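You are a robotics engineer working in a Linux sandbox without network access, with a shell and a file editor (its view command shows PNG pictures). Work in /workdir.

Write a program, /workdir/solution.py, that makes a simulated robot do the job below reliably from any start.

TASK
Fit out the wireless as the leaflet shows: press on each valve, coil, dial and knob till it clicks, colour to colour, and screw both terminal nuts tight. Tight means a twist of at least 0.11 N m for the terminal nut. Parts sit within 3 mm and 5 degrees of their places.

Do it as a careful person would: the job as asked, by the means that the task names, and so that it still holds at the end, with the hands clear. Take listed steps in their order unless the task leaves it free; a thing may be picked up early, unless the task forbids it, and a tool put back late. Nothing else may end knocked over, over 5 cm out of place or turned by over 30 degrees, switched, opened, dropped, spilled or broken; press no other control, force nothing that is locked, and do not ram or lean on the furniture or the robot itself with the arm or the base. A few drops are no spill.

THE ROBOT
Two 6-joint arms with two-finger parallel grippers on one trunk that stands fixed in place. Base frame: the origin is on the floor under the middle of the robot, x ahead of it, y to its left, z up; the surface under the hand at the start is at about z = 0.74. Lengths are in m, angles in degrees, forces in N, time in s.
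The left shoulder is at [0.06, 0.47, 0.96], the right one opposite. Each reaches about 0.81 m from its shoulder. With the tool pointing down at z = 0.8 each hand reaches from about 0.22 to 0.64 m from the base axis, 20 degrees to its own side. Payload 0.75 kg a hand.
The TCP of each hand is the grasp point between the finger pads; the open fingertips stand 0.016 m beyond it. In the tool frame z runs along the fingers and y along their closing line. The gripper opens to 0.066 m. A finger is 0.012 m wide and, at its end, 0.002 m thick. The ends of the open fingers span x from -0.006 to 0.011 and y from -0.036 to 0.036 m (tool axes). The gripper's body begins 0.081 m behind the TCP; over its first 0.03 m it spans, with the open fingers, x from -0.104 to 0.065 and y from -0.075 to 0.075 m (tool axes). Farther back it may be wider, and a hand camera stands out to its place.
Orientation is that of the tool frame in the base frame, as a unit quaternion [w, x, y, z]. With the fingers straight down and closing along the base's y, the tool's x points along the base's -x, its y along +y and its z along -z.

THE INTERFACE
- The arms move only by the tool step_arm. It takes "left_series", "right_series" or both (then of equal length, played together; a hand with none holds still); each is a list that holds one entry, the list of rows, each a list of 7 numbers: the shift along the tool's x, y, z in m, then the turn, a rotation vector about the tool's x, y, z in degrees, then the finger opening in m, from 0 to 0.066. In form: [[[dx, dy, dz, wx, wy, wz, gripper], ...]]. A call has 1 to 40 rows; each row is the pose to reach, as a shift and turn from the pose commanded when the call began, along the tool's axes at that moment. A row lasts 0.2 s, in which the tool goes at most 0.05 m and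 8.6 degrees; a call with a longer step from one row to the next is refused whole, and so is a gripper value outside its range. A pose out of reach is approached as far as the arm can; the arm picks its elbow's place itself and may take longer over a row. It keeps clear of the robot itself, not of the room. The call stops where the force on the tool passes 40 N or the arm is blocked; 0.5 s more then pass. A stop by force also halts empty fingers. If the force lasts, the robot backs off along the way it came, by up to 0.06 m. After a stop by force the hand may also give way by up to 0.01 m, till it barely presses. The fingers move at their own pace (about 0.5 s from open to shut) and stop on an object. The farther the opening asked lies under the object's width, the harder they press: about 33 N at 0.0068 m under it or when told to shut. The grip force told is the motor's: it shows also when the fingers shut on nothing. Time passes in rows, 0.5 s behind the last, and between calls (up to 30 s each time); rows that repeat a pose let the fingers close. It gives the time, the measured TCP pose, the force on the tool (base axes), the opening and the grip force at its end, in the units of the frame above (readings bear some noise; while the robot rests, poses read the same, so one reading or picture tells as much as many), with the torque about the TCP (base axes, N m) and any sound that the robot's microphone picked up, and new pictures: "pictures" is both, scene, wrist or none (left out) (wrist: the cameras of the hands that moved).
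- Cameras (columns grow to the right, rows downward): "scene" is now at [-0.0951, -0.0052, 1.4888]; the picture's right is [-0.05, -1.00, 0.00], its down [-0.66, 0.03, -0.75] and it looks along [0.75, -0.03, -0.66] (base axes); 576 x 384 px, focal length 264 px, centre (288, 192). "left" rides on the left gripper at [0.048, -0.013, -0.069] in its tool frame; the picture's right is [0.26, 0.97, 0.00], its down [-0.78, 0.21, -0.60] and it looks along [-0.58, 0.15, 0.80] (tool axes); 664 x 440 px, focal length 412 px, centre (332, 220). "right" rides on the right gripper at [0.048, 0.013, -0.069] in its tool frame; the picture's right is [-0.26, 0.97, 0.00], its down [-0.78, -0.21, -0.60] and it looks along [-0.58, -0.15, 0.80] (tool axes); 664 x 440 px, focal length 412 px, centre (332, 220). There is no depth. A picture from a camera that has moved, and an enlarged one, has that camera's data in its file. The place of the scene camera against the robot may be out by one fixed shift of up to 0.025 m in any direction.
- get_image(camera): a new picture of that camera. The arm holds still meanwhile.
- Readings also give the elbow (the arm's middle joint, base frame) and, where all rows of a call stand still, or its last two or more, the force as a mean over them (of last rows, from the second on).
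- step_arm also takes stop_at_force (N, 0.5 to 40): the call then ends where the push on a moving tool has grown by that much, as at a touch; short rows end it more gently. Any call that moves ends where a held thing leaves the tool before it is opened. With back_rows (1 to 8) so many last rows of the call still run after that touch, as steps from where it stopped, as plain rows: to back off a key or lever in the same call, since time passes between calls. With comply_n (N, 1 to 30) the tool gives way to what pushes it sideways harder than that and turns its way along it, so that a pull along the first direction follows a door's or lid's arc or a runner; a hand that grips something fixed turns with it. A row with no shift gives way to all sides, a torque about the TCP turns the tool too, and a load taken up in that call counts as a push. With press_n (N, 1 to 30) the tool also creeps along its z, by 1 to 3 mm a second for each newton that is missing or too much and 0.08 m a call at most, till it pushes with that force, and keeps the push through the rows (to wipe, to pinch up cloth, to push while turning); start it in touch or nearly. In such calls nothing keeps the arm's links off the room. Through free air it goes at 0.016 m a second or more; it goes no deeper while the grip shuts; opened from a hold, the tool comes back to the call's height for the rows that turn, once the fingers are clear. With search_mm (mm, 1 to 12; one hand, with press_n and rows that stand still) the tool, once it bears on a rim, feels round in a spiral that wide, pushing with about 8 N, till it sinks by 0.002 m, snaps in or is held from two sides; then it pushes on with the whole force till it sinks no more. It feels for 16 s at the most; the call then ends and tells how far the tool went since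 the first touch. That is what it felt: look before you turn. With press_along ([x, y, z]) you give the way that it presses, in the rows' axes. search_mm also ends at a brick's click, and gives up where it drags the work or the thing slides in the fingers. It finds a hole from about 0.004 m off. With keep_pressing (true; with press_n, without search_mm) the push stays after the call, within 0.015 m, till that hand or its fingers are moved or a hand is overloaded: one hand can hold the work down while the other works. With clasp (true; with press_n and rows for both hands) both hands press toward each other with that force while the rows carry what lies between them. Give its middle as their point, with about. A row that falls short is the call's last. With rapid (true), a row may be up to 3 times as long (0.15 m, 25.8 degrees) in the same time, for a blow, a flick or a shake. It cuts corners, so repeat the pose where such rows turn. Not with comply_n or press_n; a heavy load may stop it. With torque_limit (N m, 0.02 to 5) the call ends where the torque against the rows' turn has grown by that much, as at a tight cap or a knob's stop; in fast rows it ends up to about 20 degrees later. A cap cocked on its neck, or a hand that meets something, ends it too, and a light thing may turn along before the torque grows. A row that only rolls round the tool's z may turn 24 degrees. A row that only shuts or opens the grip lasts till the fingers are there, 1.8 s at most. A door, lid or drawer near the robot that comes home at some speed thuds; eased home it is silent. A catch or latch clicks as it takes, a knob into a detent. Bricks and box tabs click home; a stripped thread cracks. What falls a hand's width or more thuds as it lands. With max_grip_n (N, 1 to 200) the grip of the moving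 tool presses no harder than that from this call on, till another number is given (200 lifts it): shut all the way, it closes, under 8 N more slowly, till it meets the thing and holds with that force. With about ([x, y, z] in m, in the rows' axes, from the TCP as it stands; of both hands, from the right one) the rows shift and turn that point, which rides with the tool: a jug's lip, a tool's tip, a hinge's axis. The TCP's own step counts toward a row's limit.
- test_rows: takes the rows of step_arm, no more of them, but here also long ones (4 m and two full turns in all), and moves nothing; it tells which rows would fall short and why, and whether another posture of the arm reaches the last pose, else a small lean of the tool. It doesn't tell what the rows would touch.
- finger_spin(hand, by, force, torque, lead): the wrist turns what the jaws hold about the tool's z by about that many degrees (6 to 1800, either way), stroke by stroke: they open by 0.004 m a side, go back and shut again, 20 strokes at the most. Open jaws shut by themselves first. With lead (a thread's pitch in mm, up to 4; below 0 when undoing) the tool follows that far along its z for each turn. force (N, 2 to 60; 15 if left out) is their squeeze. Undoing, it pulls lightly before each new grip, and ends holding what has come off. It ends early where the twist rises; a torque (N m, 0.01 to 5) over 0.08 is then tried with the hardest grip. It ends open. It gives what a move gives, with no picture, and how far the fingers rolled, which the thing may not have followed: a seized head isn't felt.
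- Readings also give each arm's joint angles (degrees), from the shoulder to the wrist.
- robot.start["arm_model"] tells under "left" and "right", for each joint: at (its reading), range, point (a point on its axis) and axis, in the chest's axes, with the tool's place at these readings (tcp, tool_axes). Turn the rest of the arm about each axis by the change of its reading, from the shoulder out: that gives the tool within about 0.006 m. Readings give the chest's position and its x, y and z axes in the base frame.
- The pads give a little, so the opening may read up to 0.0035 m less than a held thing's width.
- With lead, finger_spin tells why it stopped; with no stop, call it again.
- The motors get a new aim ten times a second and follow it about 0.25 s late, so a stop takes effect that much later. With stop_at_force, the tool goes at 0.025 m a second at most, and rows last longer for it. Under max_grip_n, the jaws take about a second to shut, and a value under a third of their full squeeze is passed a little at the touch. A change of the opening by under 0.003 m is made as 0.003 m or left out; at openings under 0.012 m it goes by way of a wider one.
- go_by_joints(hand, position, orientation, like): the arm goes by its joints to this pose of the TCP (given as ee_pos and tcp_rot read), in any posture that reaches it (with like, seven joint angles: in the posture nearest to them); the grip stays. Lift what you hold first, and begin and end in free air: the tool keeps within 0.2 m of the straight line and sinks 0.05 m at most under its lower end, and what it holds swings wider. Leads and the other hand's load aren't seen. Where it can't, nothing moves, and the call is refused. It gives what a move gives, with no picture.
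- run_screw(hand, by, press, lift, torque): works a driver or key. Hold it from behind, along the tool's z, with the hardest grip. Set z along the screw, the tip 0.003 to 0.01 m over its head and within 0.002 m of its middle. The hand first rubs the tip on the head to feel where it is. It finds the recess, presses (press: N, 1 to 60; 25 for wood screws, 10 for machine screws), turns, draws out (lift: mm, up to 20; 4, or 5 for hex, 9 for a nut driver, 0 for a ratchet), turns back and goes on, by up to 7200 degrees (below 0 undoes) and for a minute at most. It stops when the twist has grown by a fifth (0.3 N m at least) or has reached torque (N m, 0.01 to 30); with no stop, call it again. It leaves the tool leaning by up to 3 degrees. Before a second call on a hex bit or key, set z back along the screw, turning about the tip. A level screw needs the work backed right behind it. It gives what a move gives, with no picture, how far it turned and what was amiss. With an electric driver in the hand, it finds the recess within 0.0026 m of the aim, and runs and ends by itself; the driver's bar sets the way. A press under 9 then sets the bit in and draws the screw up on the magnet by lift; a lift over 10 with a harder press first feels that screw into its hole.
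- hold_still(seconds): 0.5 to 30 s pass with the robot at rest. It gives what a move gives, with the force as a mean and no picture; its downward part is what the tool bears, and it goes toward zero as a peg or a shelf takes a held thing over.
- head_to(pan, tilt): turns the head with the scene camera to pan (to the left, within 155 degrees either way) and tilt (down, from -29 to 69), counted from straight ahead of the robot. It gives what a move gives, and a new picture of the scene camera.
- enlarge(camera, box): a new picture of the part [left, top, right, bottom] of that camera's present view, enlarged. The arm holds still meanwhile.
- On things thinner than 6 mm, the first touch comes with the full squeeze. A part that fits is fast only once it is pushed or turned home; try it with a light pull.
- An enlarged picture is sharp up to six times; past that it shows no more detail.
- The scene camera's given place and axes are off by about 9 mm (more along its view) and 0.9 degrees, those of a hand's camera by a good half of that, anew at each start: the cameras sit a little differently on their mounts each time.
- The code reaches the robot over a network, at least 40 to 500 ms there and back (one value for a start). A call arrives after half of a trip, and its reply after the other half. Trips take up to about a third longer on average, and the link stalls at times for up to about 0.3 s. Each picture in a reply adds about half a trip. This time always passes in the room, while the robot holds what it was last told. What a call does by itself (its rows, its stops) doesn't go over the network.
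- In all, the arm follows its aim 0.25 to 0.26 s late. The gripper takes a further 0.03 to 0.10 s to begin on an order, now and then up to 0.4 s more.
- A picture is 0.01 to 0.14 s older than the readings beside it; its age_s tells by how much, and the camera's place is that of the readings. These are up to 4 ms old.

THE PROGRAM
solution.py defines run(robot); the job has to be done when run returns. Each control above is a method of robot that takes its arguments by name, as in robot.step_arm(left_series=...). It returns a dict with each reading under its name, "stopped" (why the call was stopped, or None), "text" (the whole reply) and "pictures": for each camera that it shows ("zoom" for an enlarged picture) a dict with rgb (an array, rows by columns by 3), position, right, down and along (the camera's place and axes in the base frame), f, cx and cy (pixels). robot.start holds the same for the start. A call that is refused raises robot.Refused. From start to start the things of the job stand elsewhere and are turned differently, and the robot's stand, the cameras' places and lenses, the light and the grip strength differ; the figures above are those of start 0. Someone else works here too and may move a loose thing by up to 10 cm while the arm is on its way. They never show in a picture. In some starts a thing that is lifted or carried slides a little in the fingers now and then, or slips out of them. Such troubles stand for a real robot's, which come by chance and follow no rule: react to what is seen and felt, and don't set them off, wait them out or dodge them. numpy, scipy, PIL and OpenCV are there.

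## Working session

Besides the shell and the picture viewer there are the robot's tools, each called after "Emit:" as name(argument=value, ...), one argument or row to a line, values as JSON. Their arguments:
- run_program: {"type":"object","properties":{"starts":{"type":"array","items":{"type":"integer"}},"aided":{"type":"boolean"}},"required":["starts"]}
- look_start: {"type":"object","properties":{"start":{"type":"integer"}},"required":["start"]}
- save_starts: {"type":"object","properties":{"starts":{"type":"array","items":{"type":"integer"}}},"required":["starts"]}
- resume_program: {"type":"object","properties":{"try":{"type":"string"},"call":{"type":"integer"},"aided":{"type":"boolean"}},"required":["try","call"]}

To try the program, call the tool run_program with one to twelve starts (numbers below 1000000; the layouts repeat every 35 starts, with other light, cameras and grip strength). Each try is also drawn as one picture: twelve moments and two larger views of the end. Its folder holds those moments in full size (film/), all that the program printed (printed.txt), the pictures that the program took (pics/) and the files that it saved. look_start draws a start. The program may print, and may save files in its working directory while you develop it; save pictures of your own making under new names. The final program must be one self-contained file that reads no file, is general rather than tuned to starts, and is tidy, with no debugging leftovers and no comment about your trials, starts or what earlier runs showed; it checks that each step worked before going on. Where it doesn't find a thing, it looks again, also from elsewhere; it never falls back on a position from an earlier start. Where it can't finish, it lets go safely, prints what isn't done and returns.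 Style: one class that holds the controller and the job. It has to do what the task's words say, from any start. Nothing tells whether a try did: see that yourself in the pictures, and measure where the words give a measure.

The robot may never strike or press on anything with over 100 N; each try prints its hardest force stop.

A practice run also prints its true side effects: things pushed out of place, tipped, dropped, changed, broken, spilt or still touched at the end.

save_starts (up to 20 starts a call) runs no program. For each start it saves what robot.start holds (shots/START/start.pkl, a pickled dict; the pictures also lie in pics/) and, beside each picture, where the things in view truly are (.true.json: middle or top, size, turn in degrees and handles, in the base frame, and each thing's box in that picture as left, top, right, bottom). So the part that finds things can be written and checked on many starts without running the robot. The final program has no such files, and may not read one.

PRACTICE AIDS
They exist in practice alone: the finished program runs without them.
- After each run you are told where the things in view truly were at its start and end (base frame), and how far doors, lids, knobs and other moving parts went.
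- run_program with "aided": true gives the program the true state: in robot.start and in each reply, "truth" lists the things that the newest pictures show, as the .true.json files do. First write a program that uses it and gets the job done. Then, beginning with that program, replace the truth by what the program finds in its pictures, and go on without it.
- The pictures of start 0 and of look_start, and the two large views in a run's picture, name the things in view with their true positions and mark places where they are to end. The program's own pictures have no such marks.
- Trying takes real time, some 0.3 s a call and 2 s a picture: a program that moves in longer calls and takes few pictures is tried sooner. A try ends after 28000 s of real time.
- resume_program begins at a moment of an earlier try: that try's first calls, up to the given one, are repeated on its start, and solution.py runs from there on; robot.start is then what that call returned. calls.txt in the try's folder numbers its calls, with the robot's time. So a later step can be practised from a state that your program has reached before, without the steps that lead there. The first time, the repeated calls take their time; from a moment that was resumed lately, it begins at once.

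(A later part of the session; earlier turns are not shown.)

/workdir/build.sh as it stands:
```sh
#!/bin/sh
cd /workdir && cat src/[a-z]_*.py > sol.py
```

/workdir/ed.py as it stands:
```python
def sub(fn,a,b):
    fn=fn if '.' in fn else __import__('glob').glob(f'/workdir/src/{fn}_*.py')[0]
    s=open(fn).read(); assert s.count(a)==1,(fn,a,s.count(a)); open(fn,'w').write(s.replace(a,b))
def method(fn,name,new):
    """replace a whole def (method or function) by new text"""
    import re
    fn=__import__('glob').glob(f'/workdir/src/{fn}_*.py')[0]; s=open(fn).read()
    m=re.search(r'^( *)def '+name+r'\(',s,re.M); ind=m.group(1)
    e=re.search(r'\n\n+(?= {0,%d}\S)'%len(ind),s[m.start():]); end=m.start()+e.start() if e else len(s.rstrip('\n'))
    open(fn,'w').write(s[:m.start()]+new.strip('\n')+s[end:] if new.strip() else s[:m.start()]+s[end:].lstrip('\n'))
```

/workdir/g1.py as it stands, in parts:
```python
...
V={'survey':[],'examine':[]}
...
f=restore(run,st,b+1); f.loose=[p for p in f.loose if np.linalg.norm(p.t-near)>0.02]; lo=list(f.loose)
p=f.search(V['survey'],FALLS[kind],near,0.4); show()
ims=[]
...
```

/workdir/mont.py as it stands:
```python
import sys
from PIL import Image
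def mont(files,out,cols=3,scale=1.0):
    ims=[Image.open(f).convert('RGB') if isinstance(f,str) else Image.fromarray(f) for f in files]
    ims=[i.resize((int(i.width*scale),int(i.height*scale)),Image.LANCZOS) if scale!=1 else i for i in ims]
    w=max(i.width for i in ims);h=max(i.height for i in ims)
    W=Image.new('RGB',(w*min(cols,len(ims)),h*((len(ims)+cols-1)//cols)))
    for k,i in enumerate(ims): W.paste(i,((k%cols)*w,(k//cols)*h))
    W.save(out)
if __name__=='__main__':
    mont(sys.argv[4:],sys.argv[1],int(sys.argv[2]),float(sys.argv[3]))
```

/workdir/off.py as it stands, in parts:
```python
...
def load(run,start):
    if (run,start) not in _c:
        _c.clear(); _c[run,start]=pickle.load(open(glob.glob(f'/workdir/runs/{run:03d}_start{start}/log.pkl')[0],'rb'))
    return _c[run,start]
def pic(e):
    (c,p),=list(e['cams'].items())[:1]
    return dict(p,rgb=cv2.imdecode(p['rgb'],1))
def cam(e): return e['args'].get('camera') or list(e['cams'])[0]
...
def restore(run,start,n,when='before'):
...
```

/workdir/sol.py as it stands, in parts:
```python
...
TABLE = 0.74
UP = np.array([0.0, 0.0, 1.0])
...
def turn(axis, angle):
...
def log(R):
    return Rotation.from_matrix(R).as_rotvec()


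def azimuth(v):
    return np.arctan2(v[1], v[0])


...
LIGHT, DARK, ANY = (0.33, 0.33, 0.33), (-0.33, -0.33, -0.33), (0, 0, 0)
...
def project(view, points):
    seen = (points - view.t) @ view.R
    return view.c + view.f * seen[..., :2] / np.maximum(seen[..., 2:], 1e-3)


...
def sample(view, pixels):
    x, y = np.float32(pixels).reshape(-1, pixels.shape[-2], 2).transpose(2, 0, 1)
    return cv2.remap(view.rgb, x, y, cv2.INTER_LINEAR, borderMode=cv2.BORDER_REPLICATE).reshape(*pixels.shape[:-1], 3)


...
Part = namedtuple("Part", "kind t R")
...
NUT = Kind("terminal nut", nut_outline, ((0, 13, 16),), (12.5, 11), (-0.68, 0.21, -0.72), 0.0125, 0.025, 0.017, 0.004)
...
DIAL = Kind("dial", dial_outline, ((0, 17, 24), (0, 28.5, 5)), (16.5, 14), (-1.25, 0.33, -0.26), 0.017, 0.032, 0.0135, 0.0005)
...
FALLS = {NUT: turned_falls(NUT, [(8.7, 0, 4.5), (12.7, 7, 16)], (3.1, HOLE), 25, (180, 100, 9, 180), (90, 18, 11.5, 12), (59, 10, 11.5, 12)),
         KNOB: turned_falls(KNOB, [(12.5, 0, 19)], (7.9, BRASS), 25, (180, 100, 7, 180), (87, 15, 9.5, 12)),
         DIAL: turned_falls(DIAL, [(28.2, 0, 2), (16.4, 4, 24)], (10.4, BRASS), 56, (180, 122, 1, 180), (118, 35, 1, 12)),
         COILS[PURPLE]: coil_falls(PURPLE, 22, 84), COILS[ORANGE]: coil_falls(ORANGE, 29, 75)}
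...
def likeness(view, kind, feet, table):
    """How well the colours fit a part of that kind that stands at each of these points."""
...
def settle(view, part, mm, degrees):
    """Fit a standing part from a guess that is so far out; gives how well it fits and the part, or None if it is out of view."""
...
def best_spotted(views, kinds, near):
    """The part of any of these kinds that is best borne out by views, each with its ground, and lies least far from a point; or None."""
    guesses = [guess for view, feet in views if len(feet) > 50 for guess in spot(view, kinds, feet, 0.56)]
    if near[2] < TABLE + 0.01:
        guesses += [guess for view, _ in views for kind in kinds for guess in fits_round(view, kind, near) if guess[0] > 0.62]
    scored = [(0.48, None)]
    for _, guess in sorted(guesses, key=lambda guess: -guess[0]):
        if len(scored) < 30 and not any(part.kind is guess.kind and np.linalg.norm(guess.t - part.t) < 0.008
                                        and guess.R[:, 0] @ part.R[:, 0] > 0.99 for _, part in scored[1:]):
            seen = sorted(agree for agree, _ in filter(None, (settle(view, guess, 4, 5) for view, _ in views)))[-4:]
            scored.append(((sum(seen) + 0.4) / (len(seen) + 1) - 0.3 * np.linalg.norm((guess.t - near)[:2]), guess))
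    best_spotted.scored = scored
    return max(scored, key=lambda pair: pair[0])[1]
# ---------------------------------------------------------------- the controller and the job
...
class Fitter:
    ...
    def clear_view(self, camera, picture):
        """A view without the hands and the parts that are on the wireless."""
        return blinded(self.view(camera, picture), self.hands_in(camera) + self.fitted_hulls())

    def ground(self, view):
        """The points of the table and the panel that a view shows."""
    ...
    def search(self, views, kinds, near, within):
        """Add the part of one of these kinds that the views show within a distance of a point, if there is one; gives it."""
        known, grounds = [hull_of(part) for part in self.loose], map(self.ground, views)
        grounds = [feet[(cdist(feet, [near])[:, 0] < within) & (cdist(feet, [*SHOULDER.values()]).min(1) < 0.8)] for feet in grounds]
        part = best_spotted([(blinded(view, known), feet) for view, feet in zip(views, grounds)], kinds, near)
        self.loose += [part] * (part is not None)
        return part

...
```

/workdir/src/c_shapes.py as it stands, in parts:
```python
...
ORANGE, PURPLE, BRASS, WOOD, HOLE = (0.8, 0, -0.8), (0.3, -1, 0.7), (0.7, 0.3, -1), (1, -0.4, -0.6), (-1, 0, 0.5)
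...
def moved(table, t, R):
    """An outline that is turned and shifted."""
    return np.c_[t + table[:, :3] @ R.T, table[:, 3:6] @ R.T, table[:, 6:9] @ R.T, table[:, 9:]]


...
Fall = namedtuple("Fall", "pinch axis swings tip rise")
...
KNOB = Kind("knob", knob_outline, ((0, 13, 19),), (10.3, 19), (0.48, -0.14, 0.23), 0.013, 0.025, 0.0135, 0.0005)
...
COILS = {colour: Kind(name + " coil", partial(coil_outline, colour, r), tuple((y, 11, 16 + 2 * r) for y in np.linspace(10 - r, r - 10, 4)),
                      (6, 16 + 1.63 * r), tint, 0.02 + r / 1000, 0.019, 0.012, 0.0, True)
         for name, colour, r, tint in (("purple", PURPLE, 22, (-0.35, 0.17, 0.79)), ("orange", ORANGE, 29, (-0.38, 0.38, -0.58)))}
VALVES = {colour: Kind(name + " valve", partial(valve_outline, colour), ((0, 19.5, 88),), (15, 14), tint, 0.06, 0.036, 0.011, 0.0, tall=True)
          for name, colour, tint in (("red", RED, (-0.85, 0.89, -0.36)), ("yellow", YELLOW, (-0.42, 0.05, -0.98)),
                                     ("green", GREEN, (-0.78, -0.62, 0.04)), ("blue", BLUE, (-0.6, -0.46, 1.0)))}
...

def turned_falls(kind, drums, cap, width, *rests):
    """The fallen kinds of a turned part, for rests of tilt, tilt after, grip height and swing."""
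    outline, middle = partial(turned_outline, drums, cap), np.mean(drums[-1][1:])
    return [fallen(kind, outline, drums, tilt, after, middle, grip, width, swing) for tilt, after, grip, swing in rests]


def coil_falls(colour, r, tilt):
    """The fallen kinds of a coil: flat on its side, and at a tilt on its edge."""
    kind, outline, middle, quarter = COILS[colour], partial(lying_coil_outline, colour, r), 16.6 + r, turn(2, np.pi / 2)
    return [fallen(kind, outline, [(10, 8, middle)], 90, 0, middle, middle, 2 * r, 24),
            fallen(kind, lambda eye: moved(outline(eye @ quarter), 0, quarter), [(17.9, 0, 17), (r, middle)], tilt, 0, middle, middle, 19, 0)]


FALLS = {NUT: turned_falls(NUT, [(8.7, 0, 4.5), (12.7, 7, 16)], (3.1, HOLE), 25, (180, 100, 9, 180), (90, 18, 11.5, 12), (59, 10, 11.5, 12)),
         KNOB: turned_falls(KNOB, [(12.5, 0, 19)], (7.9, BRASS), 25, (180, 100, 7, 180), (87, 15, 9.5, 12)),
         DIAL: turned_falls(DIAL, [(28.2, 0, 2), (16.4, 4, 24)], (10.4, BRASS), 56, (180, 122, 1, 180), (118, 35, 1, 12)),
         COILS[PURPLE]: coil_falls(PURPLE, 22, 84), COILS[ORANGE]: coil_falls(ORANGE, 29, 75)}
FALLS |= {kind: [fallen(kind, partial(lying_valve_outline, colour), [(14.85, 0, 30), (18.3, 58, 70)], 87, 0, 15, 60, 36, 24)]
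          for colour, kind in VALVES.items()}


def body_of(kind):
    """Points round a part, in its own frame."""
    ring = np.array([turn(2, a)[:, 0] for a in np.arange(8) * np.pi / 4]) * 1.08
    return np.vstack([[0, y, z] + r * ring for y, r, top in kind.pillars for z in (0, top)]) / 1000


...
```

Emit:
run_program(
  starts=[1,3,4,5,6,7,8,9],
  aided=true,
)

```text
start 1: the program ran to its end; ended at 768 s after 438 calls; force stops 0; side effects: none; picture: runs/039_start1/film.png
truly, at the start (base frame, m): valve wireless middle [0.598, -0.036, 0.776], turned -106.0 degrees; red valve middle [0.597, -0.34, 0.784], turned -91.0 degrees; yellow valve middle [0.707, -0.282, 0.784], turned -97.0 degrees; green valve middle [0.561, -0.282, 0.784], turned -82.0 degrees; blue valve middle [0.673, -0.376, 0.784], turned -70.0 degrees; orange coil middle [0.677, 0.222, 0.777], turned -114.0 degrees; purple coil middle [0.628, 0.284, 0.77], turned -109.0 degrees; large brown dial middle [0.554, 0.212, 0.752], turned -93.0 degrees; large brown dial middle [0.499, 0.342, 0.752], turned -93.0 degrees; small cream knob middle [0.369, -0.211, 0.749], turned -99.0 degrees; small cream knob middle [0.414, -0.273, 0.749], turned -82.0 degrees; small cream knob middle [0.429, -0.328, 0.749], turned -79.0 degrees; small cream knob middle [0.338, 0.189, 0.749], turned -98.0 degrees; terminal nut middle [0.379, 0.144, 0.748], turned -103.0 degrees; terminal nut middle [0.375, 0.245, 0.748], turned -78.0 degrees
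truly, at the end (base frame, m): valve wireless middle [0.598, -0.036, 0.776], turned -106.0 degrees; red valve middle [0.378, 0.008, 0.784], turned 80.0 degrees; yellow valve middle [0.707, -0.282, 0.784], turned -97.0 degrees; green valve middle [0.561, -0.282, 0.784], turned -82.0 degrees; blue valve middle [0.673, -0.376, 0.784], turned -70.0 degrees; orange coil middle [0.677, 0.222, 0.777], turned -114.0 degrees; purple coil middle [0.34, 0.291, 0.77], turned 120.0 degrees; large brown dial middle [0.554, 0.212, 0.752], turned -93.0 degrees; large brown dial middle [0.402, 0.363, 0.752], turned -93.0 degrees; small cream knob middle [0.472, 0.25, 0.749], turned 85.0 degrees; small cream knob middle [0.414, -0.273, 0.749], turned -82.0 degrees; small cream knob middle [0.429, -0.328, 0.749], turned -79.0 degrees; small cream knob middle [0.338, 0.189, 0.749], turned -98.0 degrees; terminal nut middle [0.568, 0.347, 0.753], turned -122.0 degrees; terminal nut middle [0.375, 0.245, 0.748], turned -78.0 degrees
42 TOSS knob [ 370.7 -213.2  738.8]
57 heard thud
60   truth [('small cream knob', [350.0, 31.0, 752.0], 87, -175.0)]
94   seen knob tip 72 [354.6  27.  736.4] 10
119   STOOD [474.5 245.7 738.9]
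120   truth [('small cream knob', [472.0, 250.0, 749.0], 0, 85.0)]
120 TOSS dial [500.  339.6 739.9]
134 heard thud
136   truth []
158   upright
159   truth [('large brown dial', [402.0, 363.0, 752.0], 0, -93.0)]
159 TOSS red valve [ 596.8 -343.3  738.2]
173 heard thud
175   truth [('red valve', [485.0, -382.0, 757.0], 87, -38.0)]
209   seen red valve tip 87 [ 490.9 -357.4  742.3] 152
236   STOOD [378.8   3.2 737.5]
237   truth [('red valve', [378.0, 8.0, 784.0], 0, 80.0)]
237 TOSS purple coil [631.7 281.2 738.4]
251 heard thud
253   truth [('purple coil', [568.0, 350.0, 750.0], 90, -59.0)]
287   seen purple coil tip 90 [567.7 352.6 739.4] 28
314   STOOD [340.5 288.9 739.2]
315   truth [('purple coil', [340.0, 291.0, 770.0], 0, 120.0)]
315 TOSS terminal nut [380.8 140.6 739.4]
330 heard thud
335   truth [('terminal nut', [568.0, 347.0, 753.0], 90, -122.0)]
369 missing ['terminal nut']
369 MISHAP not found
403 missing ['terminal nut']
403 MISHAP not found
437 missing ['terminal nut']
437 MISHAP not found
438   truth [('terminal nut', [568.0, 347.0, 753.0], 90, -122.0)]
438 GIVE UP

start 3: the program ran to its end; ended at 611 s after 318 calls; force stops 0; side effects: none; picture: runs/039_start3/film.png
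truly, at the start (base frame, m): valve wireless middle [0.582, -0.006, 0.776], turned -87.0 degrees; red valve middle [0.589, -0.353, 0.784], turned -89.0 degrees; yellow valve middle [0.652, -0.296, 0.784], turned -105.0 degrees; green valve middle [0.553, -0.288, 0.784], turned -66.0 degrees; blue valve middle [0.571, -0.415, 0.784], turned -91.0 degrees; orange coil middle [0.657, 0.227, 0.777], turned -64.0 degrees; purple coil middle [0.623, 0.325, 0.77], turned -113.0 degrees; large brown dial middle [0.56, 0.243, 0.752], turned -108.0 degrees; large brown dial middle [0.51, 0.371, 0.752], turned -120.0 degrees; small cream knob middle [0.364, -0.176, 0.749], turned -108.0 degrees; small cream knob middle [0.494, -0.292, 0.749], turned -112.0 degrees; small cream knob middle [0.417, -0.398, 0.749], turned -72.0 degrees; small cream knob middle [0.328, 0.106, 0.749], turned -87.0 degrees; terminal nut middle [0.399, 0.217, 0.748], turned -87.0 degrees; terminal nut middle [0.36, 0.265, 0.748], turned -101.0 degrees
truly, at the end (base frame, m): valve wireless middle [0.582, -0.006, 0.776], turned -87.0 degrees; red valve middle [0.589, -0.353, 0.784], turned -89.0 degrees; yellow valve middle [0.652, -0.296, 0.784], turned -105.0 degrees; green valve middle [0.553, -0.288, 0.784], turned -66.0 degrees; blue valve middle [0.571, -0.415, 0.784], turned -91.0 degrees; orange coil middle [0.657, 0.227, 0.777], turned -64.0 degrees; purple coil middle [0.623, 0.325, 0.77], turned -113.0 degrees; large brown dial middle [0.56, 0.243, 0.752], turned -108.0 degrees; large brown dial middle [0.439, -0.25, 0.752], turned -76.0 degrees; small cream knob middle [0.494, -0.292, 0.749], turned -112.0 degrees; small cream knob middle [0.417, -0.398, 0.749], turned -72.0 degrees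; small cream knob middle [0.328, 0.106, 0.749], turned -87.0 degrees; terminal nut middle [0.399, 0.217, 0.748], turned -87.0 degrees; terminal nut middle [0.449, 0.296, 0.748], turned -151.0 degrees
30 TOSS dial [511.8 369.5 740.4]
44 heard thud
46   truth []
87   seen dial tip 58 [428.  387.2 738. ] -90
136   STOOD [ 441.8 -250.6  740.5]
137   truth [('large brown dial', [439.0, -250.0, 752.0], 0, -76.0)]
137 TOSS terminal nut [363.7 264.  738. ]
152 heard thud
154   truth [('terminal nut', [358.0, 305.0, 748.0], 179, -83.0)]
188   seen terminal nut tip 80 [364.2 304.8 736.8] -90
212   STOOD [451.8 295.9 739.5]
213   truth [('terminal nut', [449.0, 296.0, 748.0], 0, -151.0)]
213 TOSS knob [ 366.7 -178.4  738.8]
227 heard thud
229   truth [('small cream knob', [195.0, -341.0, 752.0], 87, 4.0)]
263 missing ['knob']
263 MISHAP not found
290 missing ['knob']
290 MISHAP not found
317 missing ['knob']
317 MISHAP not found
318   truth []
318 GIVE UP

start 4: the program ran to its end; ended at 360 s after 204 calls; force stops 0; side effects: none; picture: runs/039_start4/film.png
truly, at the start (base frame, m): valve wireless middle [0.552, -0.029, 0.776], turned -80.0 degrees; red valve middle [0.538, -0.356, 0.784], turned -93.0 degrees; yellow valve middle [0.723, -0.299, 0.784], turned -80.0 degrees; green valve middle [0.567, -0.295, 0.784], turned -75.0 degrees; blue valve middle [0.633, -0.421, 0.784], turned -64.0 degrees; orange coil middle [0.651, 0.223, 0.777], turned -124.0 degrees; purple coil middle [0.72, 0.325, 0.77], turned -58.0 degrees; large brown dial middle [0.538, 0.225, 0.752], turned -86.0 degrees; large brown dial middle [0.581, 0.357, 0.752], turned -90.0 degrees; small cream knob middle [0.37, -0.252, 0.749], turned -76.0 degrees; small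 cream knob middle [0.421, -0.272, 0.749], turned -59.0 degrees; small cream knob middle [0.392, -0.413, 0.749], turned -124.0 degrees; small cream knob middle [0.383, 0.148, 0.749], turned -103.0 degrees; terminal nut middle [0.474, 0.295, 0.748], turned -90.0 degrees; terminal nut middle [0.337, 0.232, 0.748], turned -95.0 degrees
truly, at the end (base frame, m): valve wireless middle [0.552, -0.029, 0.776], turned -80.0 degrees; red valve middle [0.538, -0.356, 0.784], turned -93.0 degrees; yellow valve middle [0.723, -0.299, 0.784], turned -80.0 degrees; green valve middle [0.567, -0.295, 0.784], turned -75.0 degrees; blue valve middle [0.5, -0.283, 0.784], turned 86.0 degrees; orange coil middle [0.651, 0.223, 0.777], turned -124.0 degrees; purple coil middle [0.72, 0.325, 0.77], turned -58.0 degrees; large brown dial middle [0.538, 0.225, 0.752], turned -86.0 degrees; large brown dial middle [0.581, 0.357, 0.752], turned -90.0 degrees; small cream knob middle [0.37, -0.252, 0.749], turned -76.0 degrees; small cream knob middle [0.421, -0.272, 0.749], turned -59.0 degrees; small cream knob middle [0.383, 0.148, 0.749], turned -103.0 degrees; terminal nut middle [0.474, 0.295, 0.748], turned -90.0 degrees; terminal nut middle [0.337, 0.232, 0.748], turned -95.0 degrees
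30 TOSS blue valve [ 643.8 -422.4  737.2]
43 heard thud
45   truth [('blue valve', [570.0, -471.0, 757.0], 87, -47.0)]
79   seen blue valve tip 87 [ 596.2 -448.8  742.9] 134
105   STOOD [ 506.5 -282.7  740.8]
106   truth [('blue valve', [500.0, -283.0, 784.0], 0, 86.0)]
106 TOSS knob [ 399.2 -413.6  738.6]
120 heard thud
122   truth [('small cream knob', [175.0, -418.0, 752.0], 87, -52.0)]
149 missing ['knob']
149 MISHAP not found
176 missing ['knob']
176 MISHAP not found
203 missing ['knob']
203 MISHAP not found
204   truth []
204 GIVE UP

start 5: the program ran to its end; ended at 632 s after 336 calls; force stops 0; side effects: none; picture: runs/039_start5/film.png
truly, at the start (base frame, m): valve wireless middle [0.521, -0.01, 0.776], turned -78.0 degrees; red valve middle [0.594, -0.354, 0.784], turned -98.0 degrees; yellow valve middle [0.626, -0.257, 0.784], turned -84.0 degrees; green valve middle [0.542, -0.272, 0.784], turned -90.0 degrees; blue valve middle [0.704, -0.357, 0.784], turned -58.0 degrees; orange coil middle [0.683, 0.252, 0.777], turned -121.0 degrees; purple coil middle [0.678, 0.314, 0.77], turned -67.0 degrees; large brown dial middle [0.584, 0.239, 0.752], turned -82.0 degrees; large brown dial middle [0.501, 0.296, 0.752], turned -71.0 degrees; small cream knob middle [0.461, -0.244, 0.749], turned -93.0 degrees; small cream knob middle [0.388, -0.293, 0.749], turned -70.0 degrees; small cream knob middle [0.493, -0.342, 0.749], turned -118.0 degrees; small cream knob middle [0.478, 0.218, 0.749], turned -77.0 degrees; terminal nut middle [0.39, 0.223, 0.748], turned -112.0 degrees; terminal nut middle [0.506, 0.393, 0.748], turned -64.0 degrees
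truly, at the end (base frame, m): valve wireless middle [0.521, -0.01, 0.776], turned -78.0 degrees; red valve middle [0.573, -0.355, 0.784], turned -97.0 degrees; yellow valve middle [0.626, -0.257, 0.784], turned -84.0 degrees; green valve middle [0.542, -0.272, 0.784], turned -90.0 degrees; blue valve middle [0.704, -0.357, 0.784], turned -58.0 degrees; orange coil middle [0.344, 0.307, 0.777], turned -164.0 degrees; purple coil middle [0.679, 0.319, 0.77], turned -70.0 degrees; large brown dial middle [0.316, 0.125, 0.752], turned 35.0 degrees; large brown dial middle [0.501, 0.296, 0.752], turned -71.0 degrees; small cream knob middle [0.461, -0.244, 0.749], turned -93.0 degrees; small cream knob middle [0.388, -0.293, 0.749], turned -70.0 degrees; small cream knob middle [0.493, -0.342, 0.749], turned -118.0 degrees; small cream knob middle [0.442, 0.28, 0.749], turned -93.0 degrees; terminal nut middle [0.39, 0.223, 0.748], turned -112.0 degrees; terminal nut middle [0.441, 0.423, 0.748], turned -53.0 degrees
30 TOSS terminal nut [510.3 387.4 740.1]
44 heard thud
47   truth [('terminal nut', [498.0, 388.0, 753.0], 75, -91.0)]
81   seen terminal nut tip 72 [500.2 384.6 741.9] 80
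105   STOOD [446.4 418.8 740.6]
106   truth [('terminal nut', [441.0, 423.0, 748.0], 0, -53.0)]
106 TOSS dial [585.8 233.3 740.5]
121 heard thud
125   truth [('large brown dial', [598.0, 209.0, 752.0], 180, -74.0)]
159   seen dial tip 58 [602.5 200.4 739.1] -90
212   STOOD [318.3 123.2 740.8]
213   truth [('large brown dial', [316.0, 125.0, 752.0], 0, 35.0)]
213 TOSS red valve [ 589.4 -361.6  737. ]
226 heard thud
228   truth []
238   upright
239   truth [('red valve', [573.0, -355.0, 784.0], 0, -97.0)]
239 TOSS orange coil [687.4 245.6 737.7]
253 heard thud
255   truth [('orange coil', [579.0, 293.0, 750.0], 90, -11.0)]
289   seen orange coil tip 90 [577.1 290.1 738.3] 78
316   STOOD [347.4 303.8 739.2]
317   truth [('orange coil', [344.0, 307.0, 777.0], 0, -164.0)]
317 TOSS knob [481.2 212.7 739.4]
322 toss fail the knob is no longer where it was
325   truth []
335   upright
336   truth [('small cream knob', [442.0, 280.0, 749.0], 0, -93.0)]

start 6: the program ran to its end; ended at 527 s after 294 calls; force stops 0; side effects: none; picture: runs/039_start6/film.png
truly, at the start (base frame, m): valve wireless middle [0.57, -0.022, 0.776], turned -74.0 degrees; red valve middle [0.59, -0.407, 0.784], turned -79.0 degrees; yellow valve middle [0.704, -0.267, 0.784], turned -54.0 degrees; green valve middle [0.569, -0.326, 0.784], turned -107.0 degrees; blue valve middle [0.648, -0.343, 0.784], turned -76.0 degrees; orange coil middle [0.709, 0.248, 0.777], turned -86.0 degrees; purple coil middle [0.619, 0.35, 0.77], turned -89.0 degrees; large brown dial middle [0.537, 0.245, 0.752], turned -73.0 degrees; large brown dial middle [0.489, 0.363, 0.752], turned -107.0 degrees; small cream knob middle [0.369, -0.174, 0.749], turned -95.0 degrees; small cream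 knob middle [0.512, -0.301, 0.749], turned -97.0 degrees; small cream knob middle [0.42, -0.314, 0.749], turned -129.0 degrees; small cream knob middle [0.433, 0.214, 0.749], turned -98.0 degrees; terminal nut middle [0.347, 0.21, 0.748], turned -91.0 degrees; terminal nut middle [0.33, 0.322, 0.748], turned -84.0 degrees
truly, at the end (base frame, m): valve wireless middle [0.57, -0.022, 0.776], turned -74.0 degrees; red valve middle [0.59, -0.407, 0.784], turned -79.0 degrees; yellow valve middle [0.704, -0.267, 0.784], turned -54.0 degrees; green valve middle [0.547, -0.327, 0.784], turned -107.0 degrees; blue valve middle [0.648, -0.343, 0.784], turned -76.0 degrees; orange coil middle [0.709, 0.248, 0.777], turned -86.0 degrees; purple coil middle [0.47, 0.28, 0.77], turned -30.0 degrees; large brown dial middle [0.537, 0.245, 0.752], turned -73.0 degrees; large brown dial middle [0.364, 0.413, 0.752], turned 29.0 degrees; small cream knob middle [0.369, -0.174, 0.749], turned -95.0 degrees; small cream knob middle [0.512, -0.301, 0.749], turned -97.0 degrees; small cream knob middle [0.42, -0.314, 0.749], turned -129.0 degrees; small cream knob middle [0.374, 0.003, 0.749], turned 98.0 degrees; terminal nut middle [0.347, 0.21, 0.748], turned -91.0 degrees; terminal nut middle [0.465, 0.428, 0.748], turned -140.0 degrees
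30 TOSS terminal nut [336.2 319.9 739.2]
45 heard thud
48   truth [('terminal nut', [449.0, 360.0, 748.0], 180, -23.0)]
58   seen terminal nut tip 80 [454.1 357.3 738.8] -90
82   STOOD [468.3 427.7 742.2]
83   truth [('terminal nut', [465.0, 428.0, 748.0], 0, -140.0)]
83 TOSS purple coil [626.8 350.1 738.1]
97 heard thud
99   truth [('purple coil', [443.0, 491.0, 750.0], 90, 147.0)]
133   seen purple coil tip 90 [454.6 487.7 740. ] -125
158   STOOD [476.2 280.2 740.2]
159   truth [('purple coil', [470.0, 280.0, 770.0], 0, -30.0)]
159 TOSS dial [496.7 360.5 739.4]
174 heard thud
177   truth []
187   upright
188   truth [('large brown dial', [364.0, 413.0, 752.0], 0, 29.0)]
188 TOSS green valve [ 577.8 -326.2  738.3]
201 heard thud
203   truth []
213   upright
214   truth [('green valve', [547.0, -327.0, 784.0], 0, -107.0)]
214 TOSS knob [438.2 212.6 739.6]
229 heard thud
233   truth [('small cream knob', [408.0, 208.0, 753.0], 87, -10.0)]
267   seen knob tip 72 [412.8 208.6 740.1] 161
293   STOOD [380.1   4.2 741.2]
294   truth [('small cream knob', [374.0, 3.0, 749.0], 0, 98.0)]

start 7: the program ran to its end; ended at 272 s after 149 calls; force stops 0; side effects: none; picture: runs/039_start7/film.png
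truly, at the start (base frame, m): valve wireless middle [0.593, -0.031, 0.776], turned -78.0 degrees; red valve middle [0.57, -0.41, 0.784], turned -108.0 degrees; yellow valve middle [0.657, -0.313, 0.784], turned -97.0 degrees; green valve middle [0.585, -0.304, 0.784], turned -119.0 degrees; blue valve middle [0.772, -0.367, 0.784], turned -101.0 degrees; orange coil middle [0.706, 0.232, 0.777], turned -52.0 degrees; purple coil middle [0.622, 0.276, 0.77], turned -84.0 degrees; large brown dial middle [0.554, 0.222, 0.752], turned -95.0 degrees; large brown dial middle [0.611, 0.354, 0.752], turned -94.0 degrees; small cream knob middle [0.411, -0.277, 0.749], turned -112.0 degrees; small cream knob middle [0.506, -0.283, 0.749], turned -99.0 degrees; small cream knob middle [0.501, -0.379, 0.749], turned -52.0 degrees; small cream knob middle [0.396, 0.203, 0.749], turned -125.0 degrees; terminal nut middle [0.4, 0.303, 0.748], turned -60.0 degrees; terminal nut middle [0.444, 0.372, 0.748], turned -90.0 degrees
truly, at the end (base frame, m): valve wireless middle [0.593, -0.031, 0.776], turned -78.0 degrees; red valve middle [0.57, -0.41, 0.784], turned -108.0 degrees; yellow valve middle [0.657, -0.313, 0.784], turned -97.0 degrees; green valve middle [0.585, -0.304, 0.784], turned -119.0 degrees; blue valve middle [0.772, -0.367, 0.784], turned -101.0 degrees; orange coil middle [0.752, 0.232, 0.75], turned -138.0 degrees; purple coil middle [0.622, 0.276, 0.77], turned -84.0 degrees; large brown dial middle [0.554, 0.222, 0.752], turned -95.0 degrees; large brown dial middle [0.611, 0.354, 0.752], turned -94.0 degrees; small cream knob middle [0.411, -0.277, 0.749], turned -112.0 degrees; small cream knob middle [0.506, -0.283, 0.749], turned -99.0 degrees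; small cream knob middle [0.501, -0.379, 0.749], turned -52.0 degrees; small cream knob middle [0.396, 0.203, 0.749], turned -125.0 degrees; terminal nut middle [0.4, 0.303, 0.748], turned -60.0 degrees; terminal nut middle [0.444, 0.372, 0.748], turned -90.0 degrees
30 TOSS orange coil [704.7 235.1 738. ]
43 heard thud
46   truth [('orange coil', [752.0, 232.0, 750.0], 90, -138.0)]
80   seen orange coil tip 90 [756.7 235.8 732.9] -48
80 MISHAP the fallen orange coil cannot be got at
114   seen orange coil tip 90 [757.9 236.  732.8] -48
114 MISHAP the fallen orange coil cannot be got at
148   seen orange coil tip 90 [757.6 235.1 733. ] -48
148 MISHAP the fallen orange coil cannot be got at
149   truth [('orange coil', [752.0, 232.0, 750.0], 90, -138.0)]
149 GIVE UP

start 8: the program ran to its end; ended at 364 s after 172 calls; force stops 0; side effects: none; picture: runs/039_start8/film.png
truly, at the start (base frame, m): valve wireless middle [0.564, 0.0, 0.776], turned -93.0 degrees; red valve middle [0.555, -0.346, 0.784], turned -107.0 degrees; yellow valve middle [0.658, -0.318, 0.784], turned -91.0 degrees; green valve middle [0.542, -0.246, 0.784], turned -88.0 degrees; blue valve middle [0.566, -0.42, 0.784], turned -114.0 degrees; orange coil middle [0.699, 0.25, 0.777], turned -125.0 degrees; purple coil middle [0.623, 0.331, 0.77], turned -70.0 degrees; large brown dial middle [0.594, 0.248, 0.752], turned -98.0 degrees; large brown dial middle [0.484, 0.283, 0.752], turned -93.0 degrees; small cream knob middle [0.446, -0.247, 0.749], turned -89.0 degrees; small cream knob middle [0.41, -0.301, 0.749], turned -124.0 degrees; small cream knob middle [0.475, -0.442, 0.749], turned -103.0 degrees; small cream knob middle [0.384, 0.135, 0.749], turned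 -85.0 degrees; terminal nut middle [0.357, 0.263, 0.748], turned -122.0 degrees; terminal nut middle [0.47, 0.347, 0.748], turned -55.0 degrees
truly, at the end (base frame, m): valve wireless middle [0.564, 0.0, 0.776], turned -93.0 degrees; red valve middle [0.555, -0.346, 0.784], turned -107.0 degrees; yellow valve middle [0.658, -0.318, 0.784], turned -91.0 degrees; green valve middle [0.542, -0.246, 0.784], turned -88.0 degrees; blue valve middle [0.566, -0.42, 0.784], turned -114.0 degrees; orange coil middle [0.699, 0.25, 0.777], turned -125.0 degrees; purple coil middle [0.623, 0.331, 0.77], turned -70.0 degrees; large brown dial middle [0.594, 0.248, 0.752], turned -98.0 degrees; large brown dial middle [0.484, 0.283, 0.752], turned -93.0 degrees; small cream knob middle [0.446, -0.247, 0.749], turned -89.0 degrees; small cream knob middle [0.41, -0.301, 0.749], turned -124.0 degrees; small cream knob middle [0.475, -0.442, 0.749], turned -103.0 degrees; small cream knob middle [0.482, 0.323, 0.752], turned 112.0 degrees; terminal nut middle [0.357, 0.263, 0.748], turned -122.0 degrees; terminal nut middle [0.47, 0.348, 0.748], turned -56.0 degrees
30 TOSS knob [386.5 132.4 739.1]
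45 heard thud
48   truth [('small cream knob', [482.0, 323.0, 752.0], 87, 112.0)]
89   seen knob tip 72 [488.2 320.5 738.1] 108
89 MISHAP the fallen knob cannot be got at
130   seen knob tip 72 [486.5 320.8 738.1] 110
130 MISHAP the fallen knob cannot be got at
171   seen knob tip 72 [488.2 320.5 738.2] 108
171 MISHAP the fallen knob cannot be got at
172   truth [('small cream knob', [482.0, 323.0, 752.0], 87, 112.0)]
172 GIVE UP

start 9: the program ran to its end; ended at 505 s after 284 calls; force stops 0; side effects: none; picture: runs/039_start9/film.png
truly, at the start (base frame, m): valve wireless middle [0.559, -0.027, 0.776], turned -110.0 degrees; red valve middle [0.581, -0.404, 0.784], turned -61.0 degrees; yellow valve middle [0.693, -0.293, 0.784], turned -105.0 degrees; green valve middle [0.573, -0.321, 0.784], turned -57.0 degrees; blue valve middle [0.699, -0.411, 0.784], turned -110.0 degrees; orange coil middle [0.716, 0.224, 0.777], turned -80.0 degrees; purple coil middle [0.62, 0.243, 0.77], turned -113.0 degrees; large brown dial middle [0.543, 0.226, 0.752], turned -84.0 degrees; large brown dial middle [0.615, 0.362, 0.752], turned -96.0 degrees; small cream knob middle [0.41, -0.287, 0.749], turned -80.0 degrees; small cream knob middle [0.504, -0.313, 0.749], turned -85.0 degrees; small cream knob middle [0.391, -0.352, 0.749], turned -113.0 degrees; small cream knob middle [0.361, 0.155, 0.749], turned -99.0 degrees; terminal nut middle [0.382, 0.216, 0.748], turned -107.0 degrees; terminal nut middle [0.491, 0.318, 0.748], turned -99.0 degrees
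truly, at the end (base frame, m): valve wireless middle [0.559, -0.027, 0.776], turned -110.0 degrees; red valve middle [0.474, -0.241, 0.784], turned -129.0 degrees; yellow valve middle [0.693, -0.293, 0.784], turned -105.0 degrees; green valve middle [0.573, -0.321, 0.784], turned -57.0 degrees; blue valve middle [0.699, -0.411, 0.784], turned -110.0 degrees; orange coil middle [0.716, 0.224, 0.777], turned -80.0 degrees; purple coil middle [0.658, 0.264, 0.75], turned 10.0 degrees; large brown dial middle [0.577, 0.227, 0.752], turned 11.0 degrees; large brown dial middle [0.615, 0.362, 0.752], turned -96.0 degrees; small cream knob middle [0.41, -0.287, 0.749], turned -80.0 degrees; small cream knob middle [0.537, -0.305, 0.749], turned -145.0 degrees; small cream knob middle [0.391, -0.352, 0.749], turned -113.0 degrees; small cream knob middle [0.361, 0.155, 0.749], turned -99.0 degrees; terminal nut middle [0.386, 0.191, 0.748], turned -110.0 degrees; terminal nut middle [0.491, 0.318, 0.748], turned -99.0 degrees
30 TOSS red valve [ 578.6 -401.3  738.5]
43 heard thud
45   truth [('red valve', [596.0, -475.0, 757.0], 87, 149.0)]
79   seen red valve tip 87 [ 598.3 -443.7  743.4] 159
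105   STOOD [ 469.9 -240.8  740.4]
106   truth [('red valve', [474.0, -241.0, 784.0], 0, -129.0)]
106 TOSS knob [ 500.6 -310.4  739.1]
125   truth []
136   upright
137   truth [('small cream knob', [537.0, -305.0, 749.0], 0, -145.0)]
137 TOSS terminal nut [377.8 215.9 739.1]
151 heard thud
153   truth []
163   upright
164   truth [('terminal nut', [386.0, 191.0, 748.0], 0, -110.0)]
164 TOSS dial [538.  226.4 739.4]
179 heard thud
181   truth [('large brown dial', [577.0, 227.0, 752.0], 180, 11.0)]
215 missing ['dial']
215 MISHAP not found
249 missing ['dial']
249 MISHAP not found
283 missing ['dial']
283 MISHAP not found
284   truth [('large brown dial', [577.0, 227.0, 752.0], 180, 11.0)]
284 GIVE UP
```

```bash
cd /workdir; python g1.py 39 9 182 215 dial 0.577 0.227 | grep -v survey; cp v/g1.png v/g1a.png;  python g1.py 39 1 336 369 "terminal nut" 0.568 0.347 | grep -v survey; python -c "
import cv2,numpy as np
cv2.imwrite('v/g1.png',np.vstack([cv2.imread('v/g1a.png'),cv2.imread('v/g1.png')]))"
```

```text
   0.72 p0 [574.2 227.9 736. ] -90
   0.53 p1 [578.5 229.  745.1] -76
   0.45 p1 [642.7  87.7 795.1] 162
   0.64 p0 [573.2 229.2 738.5] -90
0.79
0.81
0.72
0.81
0.80
None
0.78
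None
0.78
None
0.75
   0.55 p2 [567.4 340.5 739.4] 117
   0.53 p2 [565.6 341.7 740.4] 130
   0.51 p2 [675.9  89.9 793.7] 58
   0.50 p1 [567.2 342.2 738. ] 35
0.61
0.63
0.50
0.63
None
```

View /workdir/v/g1.png

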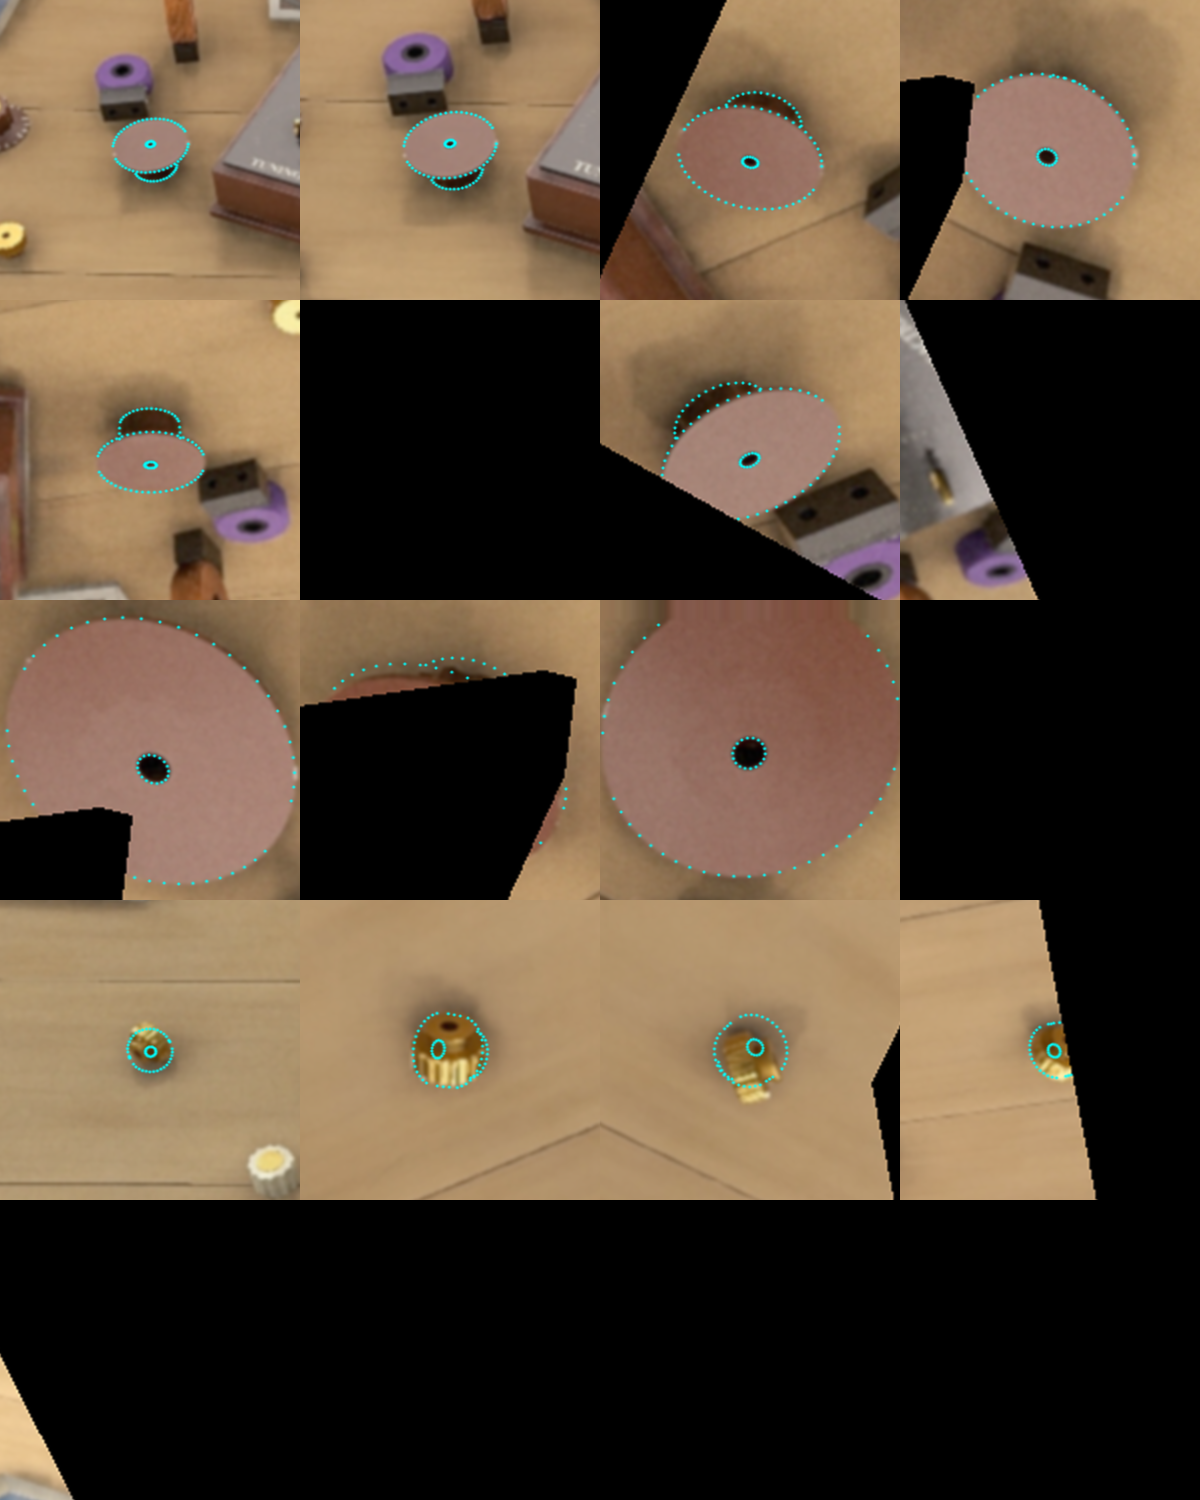

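```bash
cd /workdir; cat > g3.py <<'EOF'
from off import *
np.set_printoptions(precision=2)
def tints(run,st,a,b,kind,xy,hd=-90):
    L=load(run,st); out=[]
    for e in L[a-1:b]:
        if e['cams'] and e['name'] in('get_image','enlarge') and 'survey' in e['by']:
            f=restore(run,st,e['n']); v=f.clear_view(cam(e),pic(e)); p=Part(kind,np.r_[xy,TABLE],turn(2,np.radians(hd)))
            r=settle(v,p,6,15)
            if not r or r[0]<0.5: continue
            feet=f.ground(v); table=np.nanmedian(sample(v,project(v,feet[feet[:,2]==feet[:,2].min()][::40])),axis=0)
            t=r[1].t[None]; (rr,z),tow=kind.ring,azimuth((v.t-t).T)[:,None]+[-0.9,-0.45,0,0.45,0.9]
            ring=t[:,None]+np.stack([rr*np.cos(tow),rr*np.sin(tow),z+0*tow],2)/1000
            tint=np.log((sample(v,project(v,ring))+12)/(table+12))@np.transpose([LIGHT,(1,-1,0),(-0.5,-0.5,1)])
            print(run,st,cam(e),'%.2f'%r[0],tint[0].mean(0),'%.2f'%likeness(v,kind,t,table)[0])
k=FALLS[DIAL][0]; print(k.tint)
tints(38,3,48,81,k,(.431,.388)); tints(39,5,126,159,k,(.598,.209)); tints(39,9,182,215,k,(.577,.227))
k=FALLS[NUT][1]; print(k.tint)
for hd in(-32,148): tints(39,1,336,369,k,(.568,.347),hd)
tints(39,5,48,81,k,(.498,.388),80)
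EOF
python g3.py
```

```text
(-0.625, 0.33, -0.14)
38 3 scene 0.77 [-0.19  0.09  0.24] 0.08
38 3 left 0.79 [-0.51  0.31 -0.08] 0.94
38 3 left 0.78 [-0.2  -0.    0.31] 0.02
38 3 left 0.77 [-0.26  0.07  0.24] 0.08
38 3 left 0.77 [-0.25  0.08  0.23] 0.09
39 5 scene 0.74 [-0.15  0.05  0.28] 0.04
39 5 scene 0.73 [-0.18  0.05  0.28] 0.04
39 5 left 0.80 [-0.44  0.21  0.09] 0.48
39 5 left 0.76 [-0.19  0.05  0.26] 0.05
39 5 left 0.82 [-0.83  0.26 -0.05] 0.67
39 5 left 0.74 [-0.13  0.01  0.3 ] 0.02
39 5 left 0.75 [-0.3   0.16  0.14] 0.26
39 5 left 0.70 [-0.06  0.03  0.26] 0.03
39 9 scene 0.79 [-0.03  0.02  0.27] 0.03
39 9 scene 0.81 [-0.07  0.03  0.26] 0.03
39 9 left 0.73 [-0.25  0.12  0.19] 0.15
39 9 left 0.81 [-0.14  0.06  0.24] 0.06
39 9 left 0.80 [-0.5   0.12  0.14] 0.26
39 9 left 0.78 [-0.01  0.03  0.26] 0.03
39 9 left 0.78 [-0.13  0.08  0.15] 0.12
39 9 left 0.75 [-0.33  0.16  0.03] 0.42
(-0.34, 0.21, -0.6)
39 1 left 0.57 [-0.6   0.13 -0.54] 0.55
39 1 left 0.53 [-0.76  0.17 -0.59] 0.53
39 1 scene 0.53 [-0.63  0.    0.03] 0.02
39 1 left 0.60 [-0.6   0.13 -0.56] 0.56
39 5 scene 0.74 [-0.94  0.28 -0.61] 0.39
39 5 left 0.55 [-1.01  0.27 -0.81] 0.26
39 5 left 0.72 [-0.95  0.23 -0.83] 0.24
39 5 left 0.59 [-1.09  0.29 -0.85] 0.19
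39 5 left 0.66 [-1.03  0.26 -0.9 ] 0.19
```

```bash
cd /workdir; cat > e1.py <<'EOF'
from ed import *
method('c','fallen','''
def fallen(kind, outline, drums, middle, width, tilt, after, grip, swing, tint=None):
    """The kind that a part becomes as it rests on its drums at a tilt, from which it is to be turned to the tilt after.

    Its frame is on the ground under the height middle of its axis, with y towards its top. It is gripped at the
    height grip, and the hand may swing round it by so many degrees.
    """
    def level(z, tilt):
        return max((z - end) * np.cos(tilt) + r * np.sin(tilt) for r, *ends in drums for end in ends)

    tilt, after = np.radians([tilt, after])
    R = turn(0, -tilt)
    t = level(middle, tilt) * UP - middle * R[:, 2]
    ends = [(t + z * R[:, 2], r) for r, *ends in drums for z in ends]
    top = max(centre[2] + r * np.sin(tilt) for centre, r in ends)
    pinch, swings = (t + grip * R[:, 2]) / 1000, tuple(np.radians(np.arange(-swing, swing + 1, 12)))
    return kind._replace(
        outline=lambda eye: moved(outline((eye - t) @ R), t, R),
        pillars=tuple((centre[1], max(r, width / 2 * kind.flat), top) for centre, r in ends),
        ring=(width / 4, level(middle, tilt) + 3), tint=tint or (kind.tint[0] / 2, kind.tint[1], kind.tint[2] + 0.12),
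        grip=pinch[2], width=width / 1000, flat=tilt < 3, tall=False,
        fall=Fall(tuple(pinch), tuple(UP if kind.flat else R[:, 2]), swings, tilt - after, level(grip, after) / 1000))
''')
method('c','turned_falls','''
def turned_falls(kind, drums, cap, width, *rests):
    """The fallen kinds of a turned part, one for each way in which it may rest."""
    outline = partial(turned_outline, drums, cap)
    return [fallen(kind, outline, drums, np.mean(drums[-1][1:]), width, *rest) for rest in rests]
''')
method('c','coil_falls','''
def coil_falls(colour, r, tilt):
    """The fallen kinds of a coil: flat on its side, and at a tilt on its edge."""
    def on_edge(eye):
        return moved(flat(eye @ turn(2, np.pi / 2)), 0, turn(2, np.pi / 2))

    flat, hub = partial(lying_coil_outline, colour, r), 16.6 + r
    return [fallen(COILS[colour], flat, [(10, 8, hub)], hub, 2 * r, 90, 0, hub, 24),
            fallen(COILS[colour], on_edge, [(17.9, 0, 17), (r, hub)], hub, 19, tilt, 0, hub, 0)]
''')
s=open('src/c_shapes.py').read()
a=s.index('FALLS = {NUT'); b=s.index('\n\ndef body_of')
s=s[:a]+'''FALLS = {NUT: turned_falls(NUT, [(8.7, 0, 4.5), (12.7, 7, 16)], (3.1, HOLE), 25,
                           (180, 100, 9, 180), (90, 18, 11.5, 12, NUT.tint), (59, 10, 11.5, 12, NUT.tint)),
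         KNOB: turned_falls(KNOB, [(12.5, 0, 19)], (7.9, BRASS), 25, (180, 100, 7, 180), (87, 15, 9.5, 12)),
         DIAL: turned_falls(DIAL, [(28.2, 0, 2), (16.4, 4, 24)], (10.4, BRASS), 56,
                            (180, 122, 1, 180, (-0.25, 0.1, 0.18)), (118, 35, 1, 12)),
         COILS[PURPLE]: coil_falls(PURPLE, 22, 84), COILS[ORANGE]: coil_falls(ORANGE, 29, 75)}
FALLS |= {kind: [fallen(kind, partial(lying_valve_outline, colour), [(14.85, 0, 30), (18.3, 58, 70)], 15, 36, 87, 0, 60, 24)]
          for colour, kind in VALVES.items()}
'''+s[b:]
open('src/c_shapes.py','w').write(s)
EOF
python e1.py; ./build.sh
python - <<'EOF'
import re
s=open('/workdir/g1.py').read()
s=s.replace("p=f.search(V['survey'],FALLS[kind],near,0.4)","p=f.search(V['survey'],FALLS[kind],near+0.1*UP,0.4)")
open('/workdir/g1.py','w').write(s)
EOF
time python g1.py 39 9 182 215 dial 0.54 0.227 | grep -v survey | head -5;  time python g1.py 39 1 336 369 "terminal nut" 0.568 0.347 | grep -v survey | head -5; python g1.py 39 5 48 81 "terminal nut" 0.498 0.388 | grep -v survey | head -8
```

```text
   0.71 p0 [574.2 227.9 736. ] -90
   0.45 p1 [642.7  87.7 795.1] 162
   0.40 p0 [656.2  96.7 795.6] -90
   0.63 p0 [573.6 228.1 739.3] -90
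0.79
   0.55 p2 [567.4 340.5 739.4] 117
   0.54 p2 [564.4 341.6 741.2] 131
   0.51 p2 [675.3  89.8 794.1] 50
   0.51 p2 [558.6 339.6 739.8] -33
0.61
   0.52 p2 [499.6 383.1 736.1] 93
   0.52 p2 [501.  383.9 738.5] 78
   0.51 p1 [499.7 383.5 740.1] 78
   0.49 p2 [500.8 383.9 738.4] 69
   0.59 p1 [500.5 384.6 741.6] 80
   0.57 p2 [503.2 379.6 735.9] 58
   0.56 p2 [507.3 384.3 733.1] 71
   0.55 p2 [501.9 385.7 737.6] 93
real	0m6.418s
user	0m6.531s
sys	0m0.067s

real	0m3.993s
user	0m4.103s
sys	0m0.080s
```

```bash
cd /workdir; cp -r src src_039; python - <<'EOF'
from ed import *
sub('c','''    best_spotted.scored = scored
''','')
EOF
./build.sh; awk '{ if (length($0)>120) c++; if (length($0)>130) d++; if (length($0)>140) e++} END {print NR, c, d, e}' sol.py; python - <<'EOF'
import re,ast,collections
s=open('/workdir/sol.py').read()
t=ast.parse(s)
names=collections.Counter(re.findall(r'[A-Za-z_][A-Za-z_0-9]*',s))
for n in ast.walk(t):
    if isinstance(n,ast.FunctionDef) and names[n.name]<2: print('unused def',n.name)
    if isinstance(n,ast.Name) and isinstance(n.ctx,ast.Store) and names[n.id]<2: print('unused name',n.id,n.lineno)
for f in ast.walk(t):
    if isinstance(f,ast.FunctionDef):
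        st={n.id for n in ast.walk(f) if isinstance(n,ast.Name) and isinstance(n.ctx,ast.Store)}|{a.arg for a in f.args.args}
        ld={n.id for n in ast.walk(f) if isinstance(n,ast.Name) and isinstance(n.ctx,ast.Load)}
        u=st-ld-{'_','self'}
        if u: print(f.name,u)
EOF
python -m pyflakes sol.py 2>&1 | head -3; python --version; which black autopep8 yapf
```

```text
1716 69 25 5
unused def __init__
finger_outline {'eye'}
python3.13: No module named pyflakes
Python 3.13.15which: no black in (/usr/local/sbin:/usr/local/bin:/usr/sbin:/usr/bin:/sbin:/bin)
which: no autopep8 in (/usr/local/sbin:/usr/local/bin:/usr/sbin:/usr/bin:/sbin:/bin)
which: no yapf in (/usr/local/sbin:/usr/local/bin:/usr/sbin:/usr/bin:/sbin:/bin)
```

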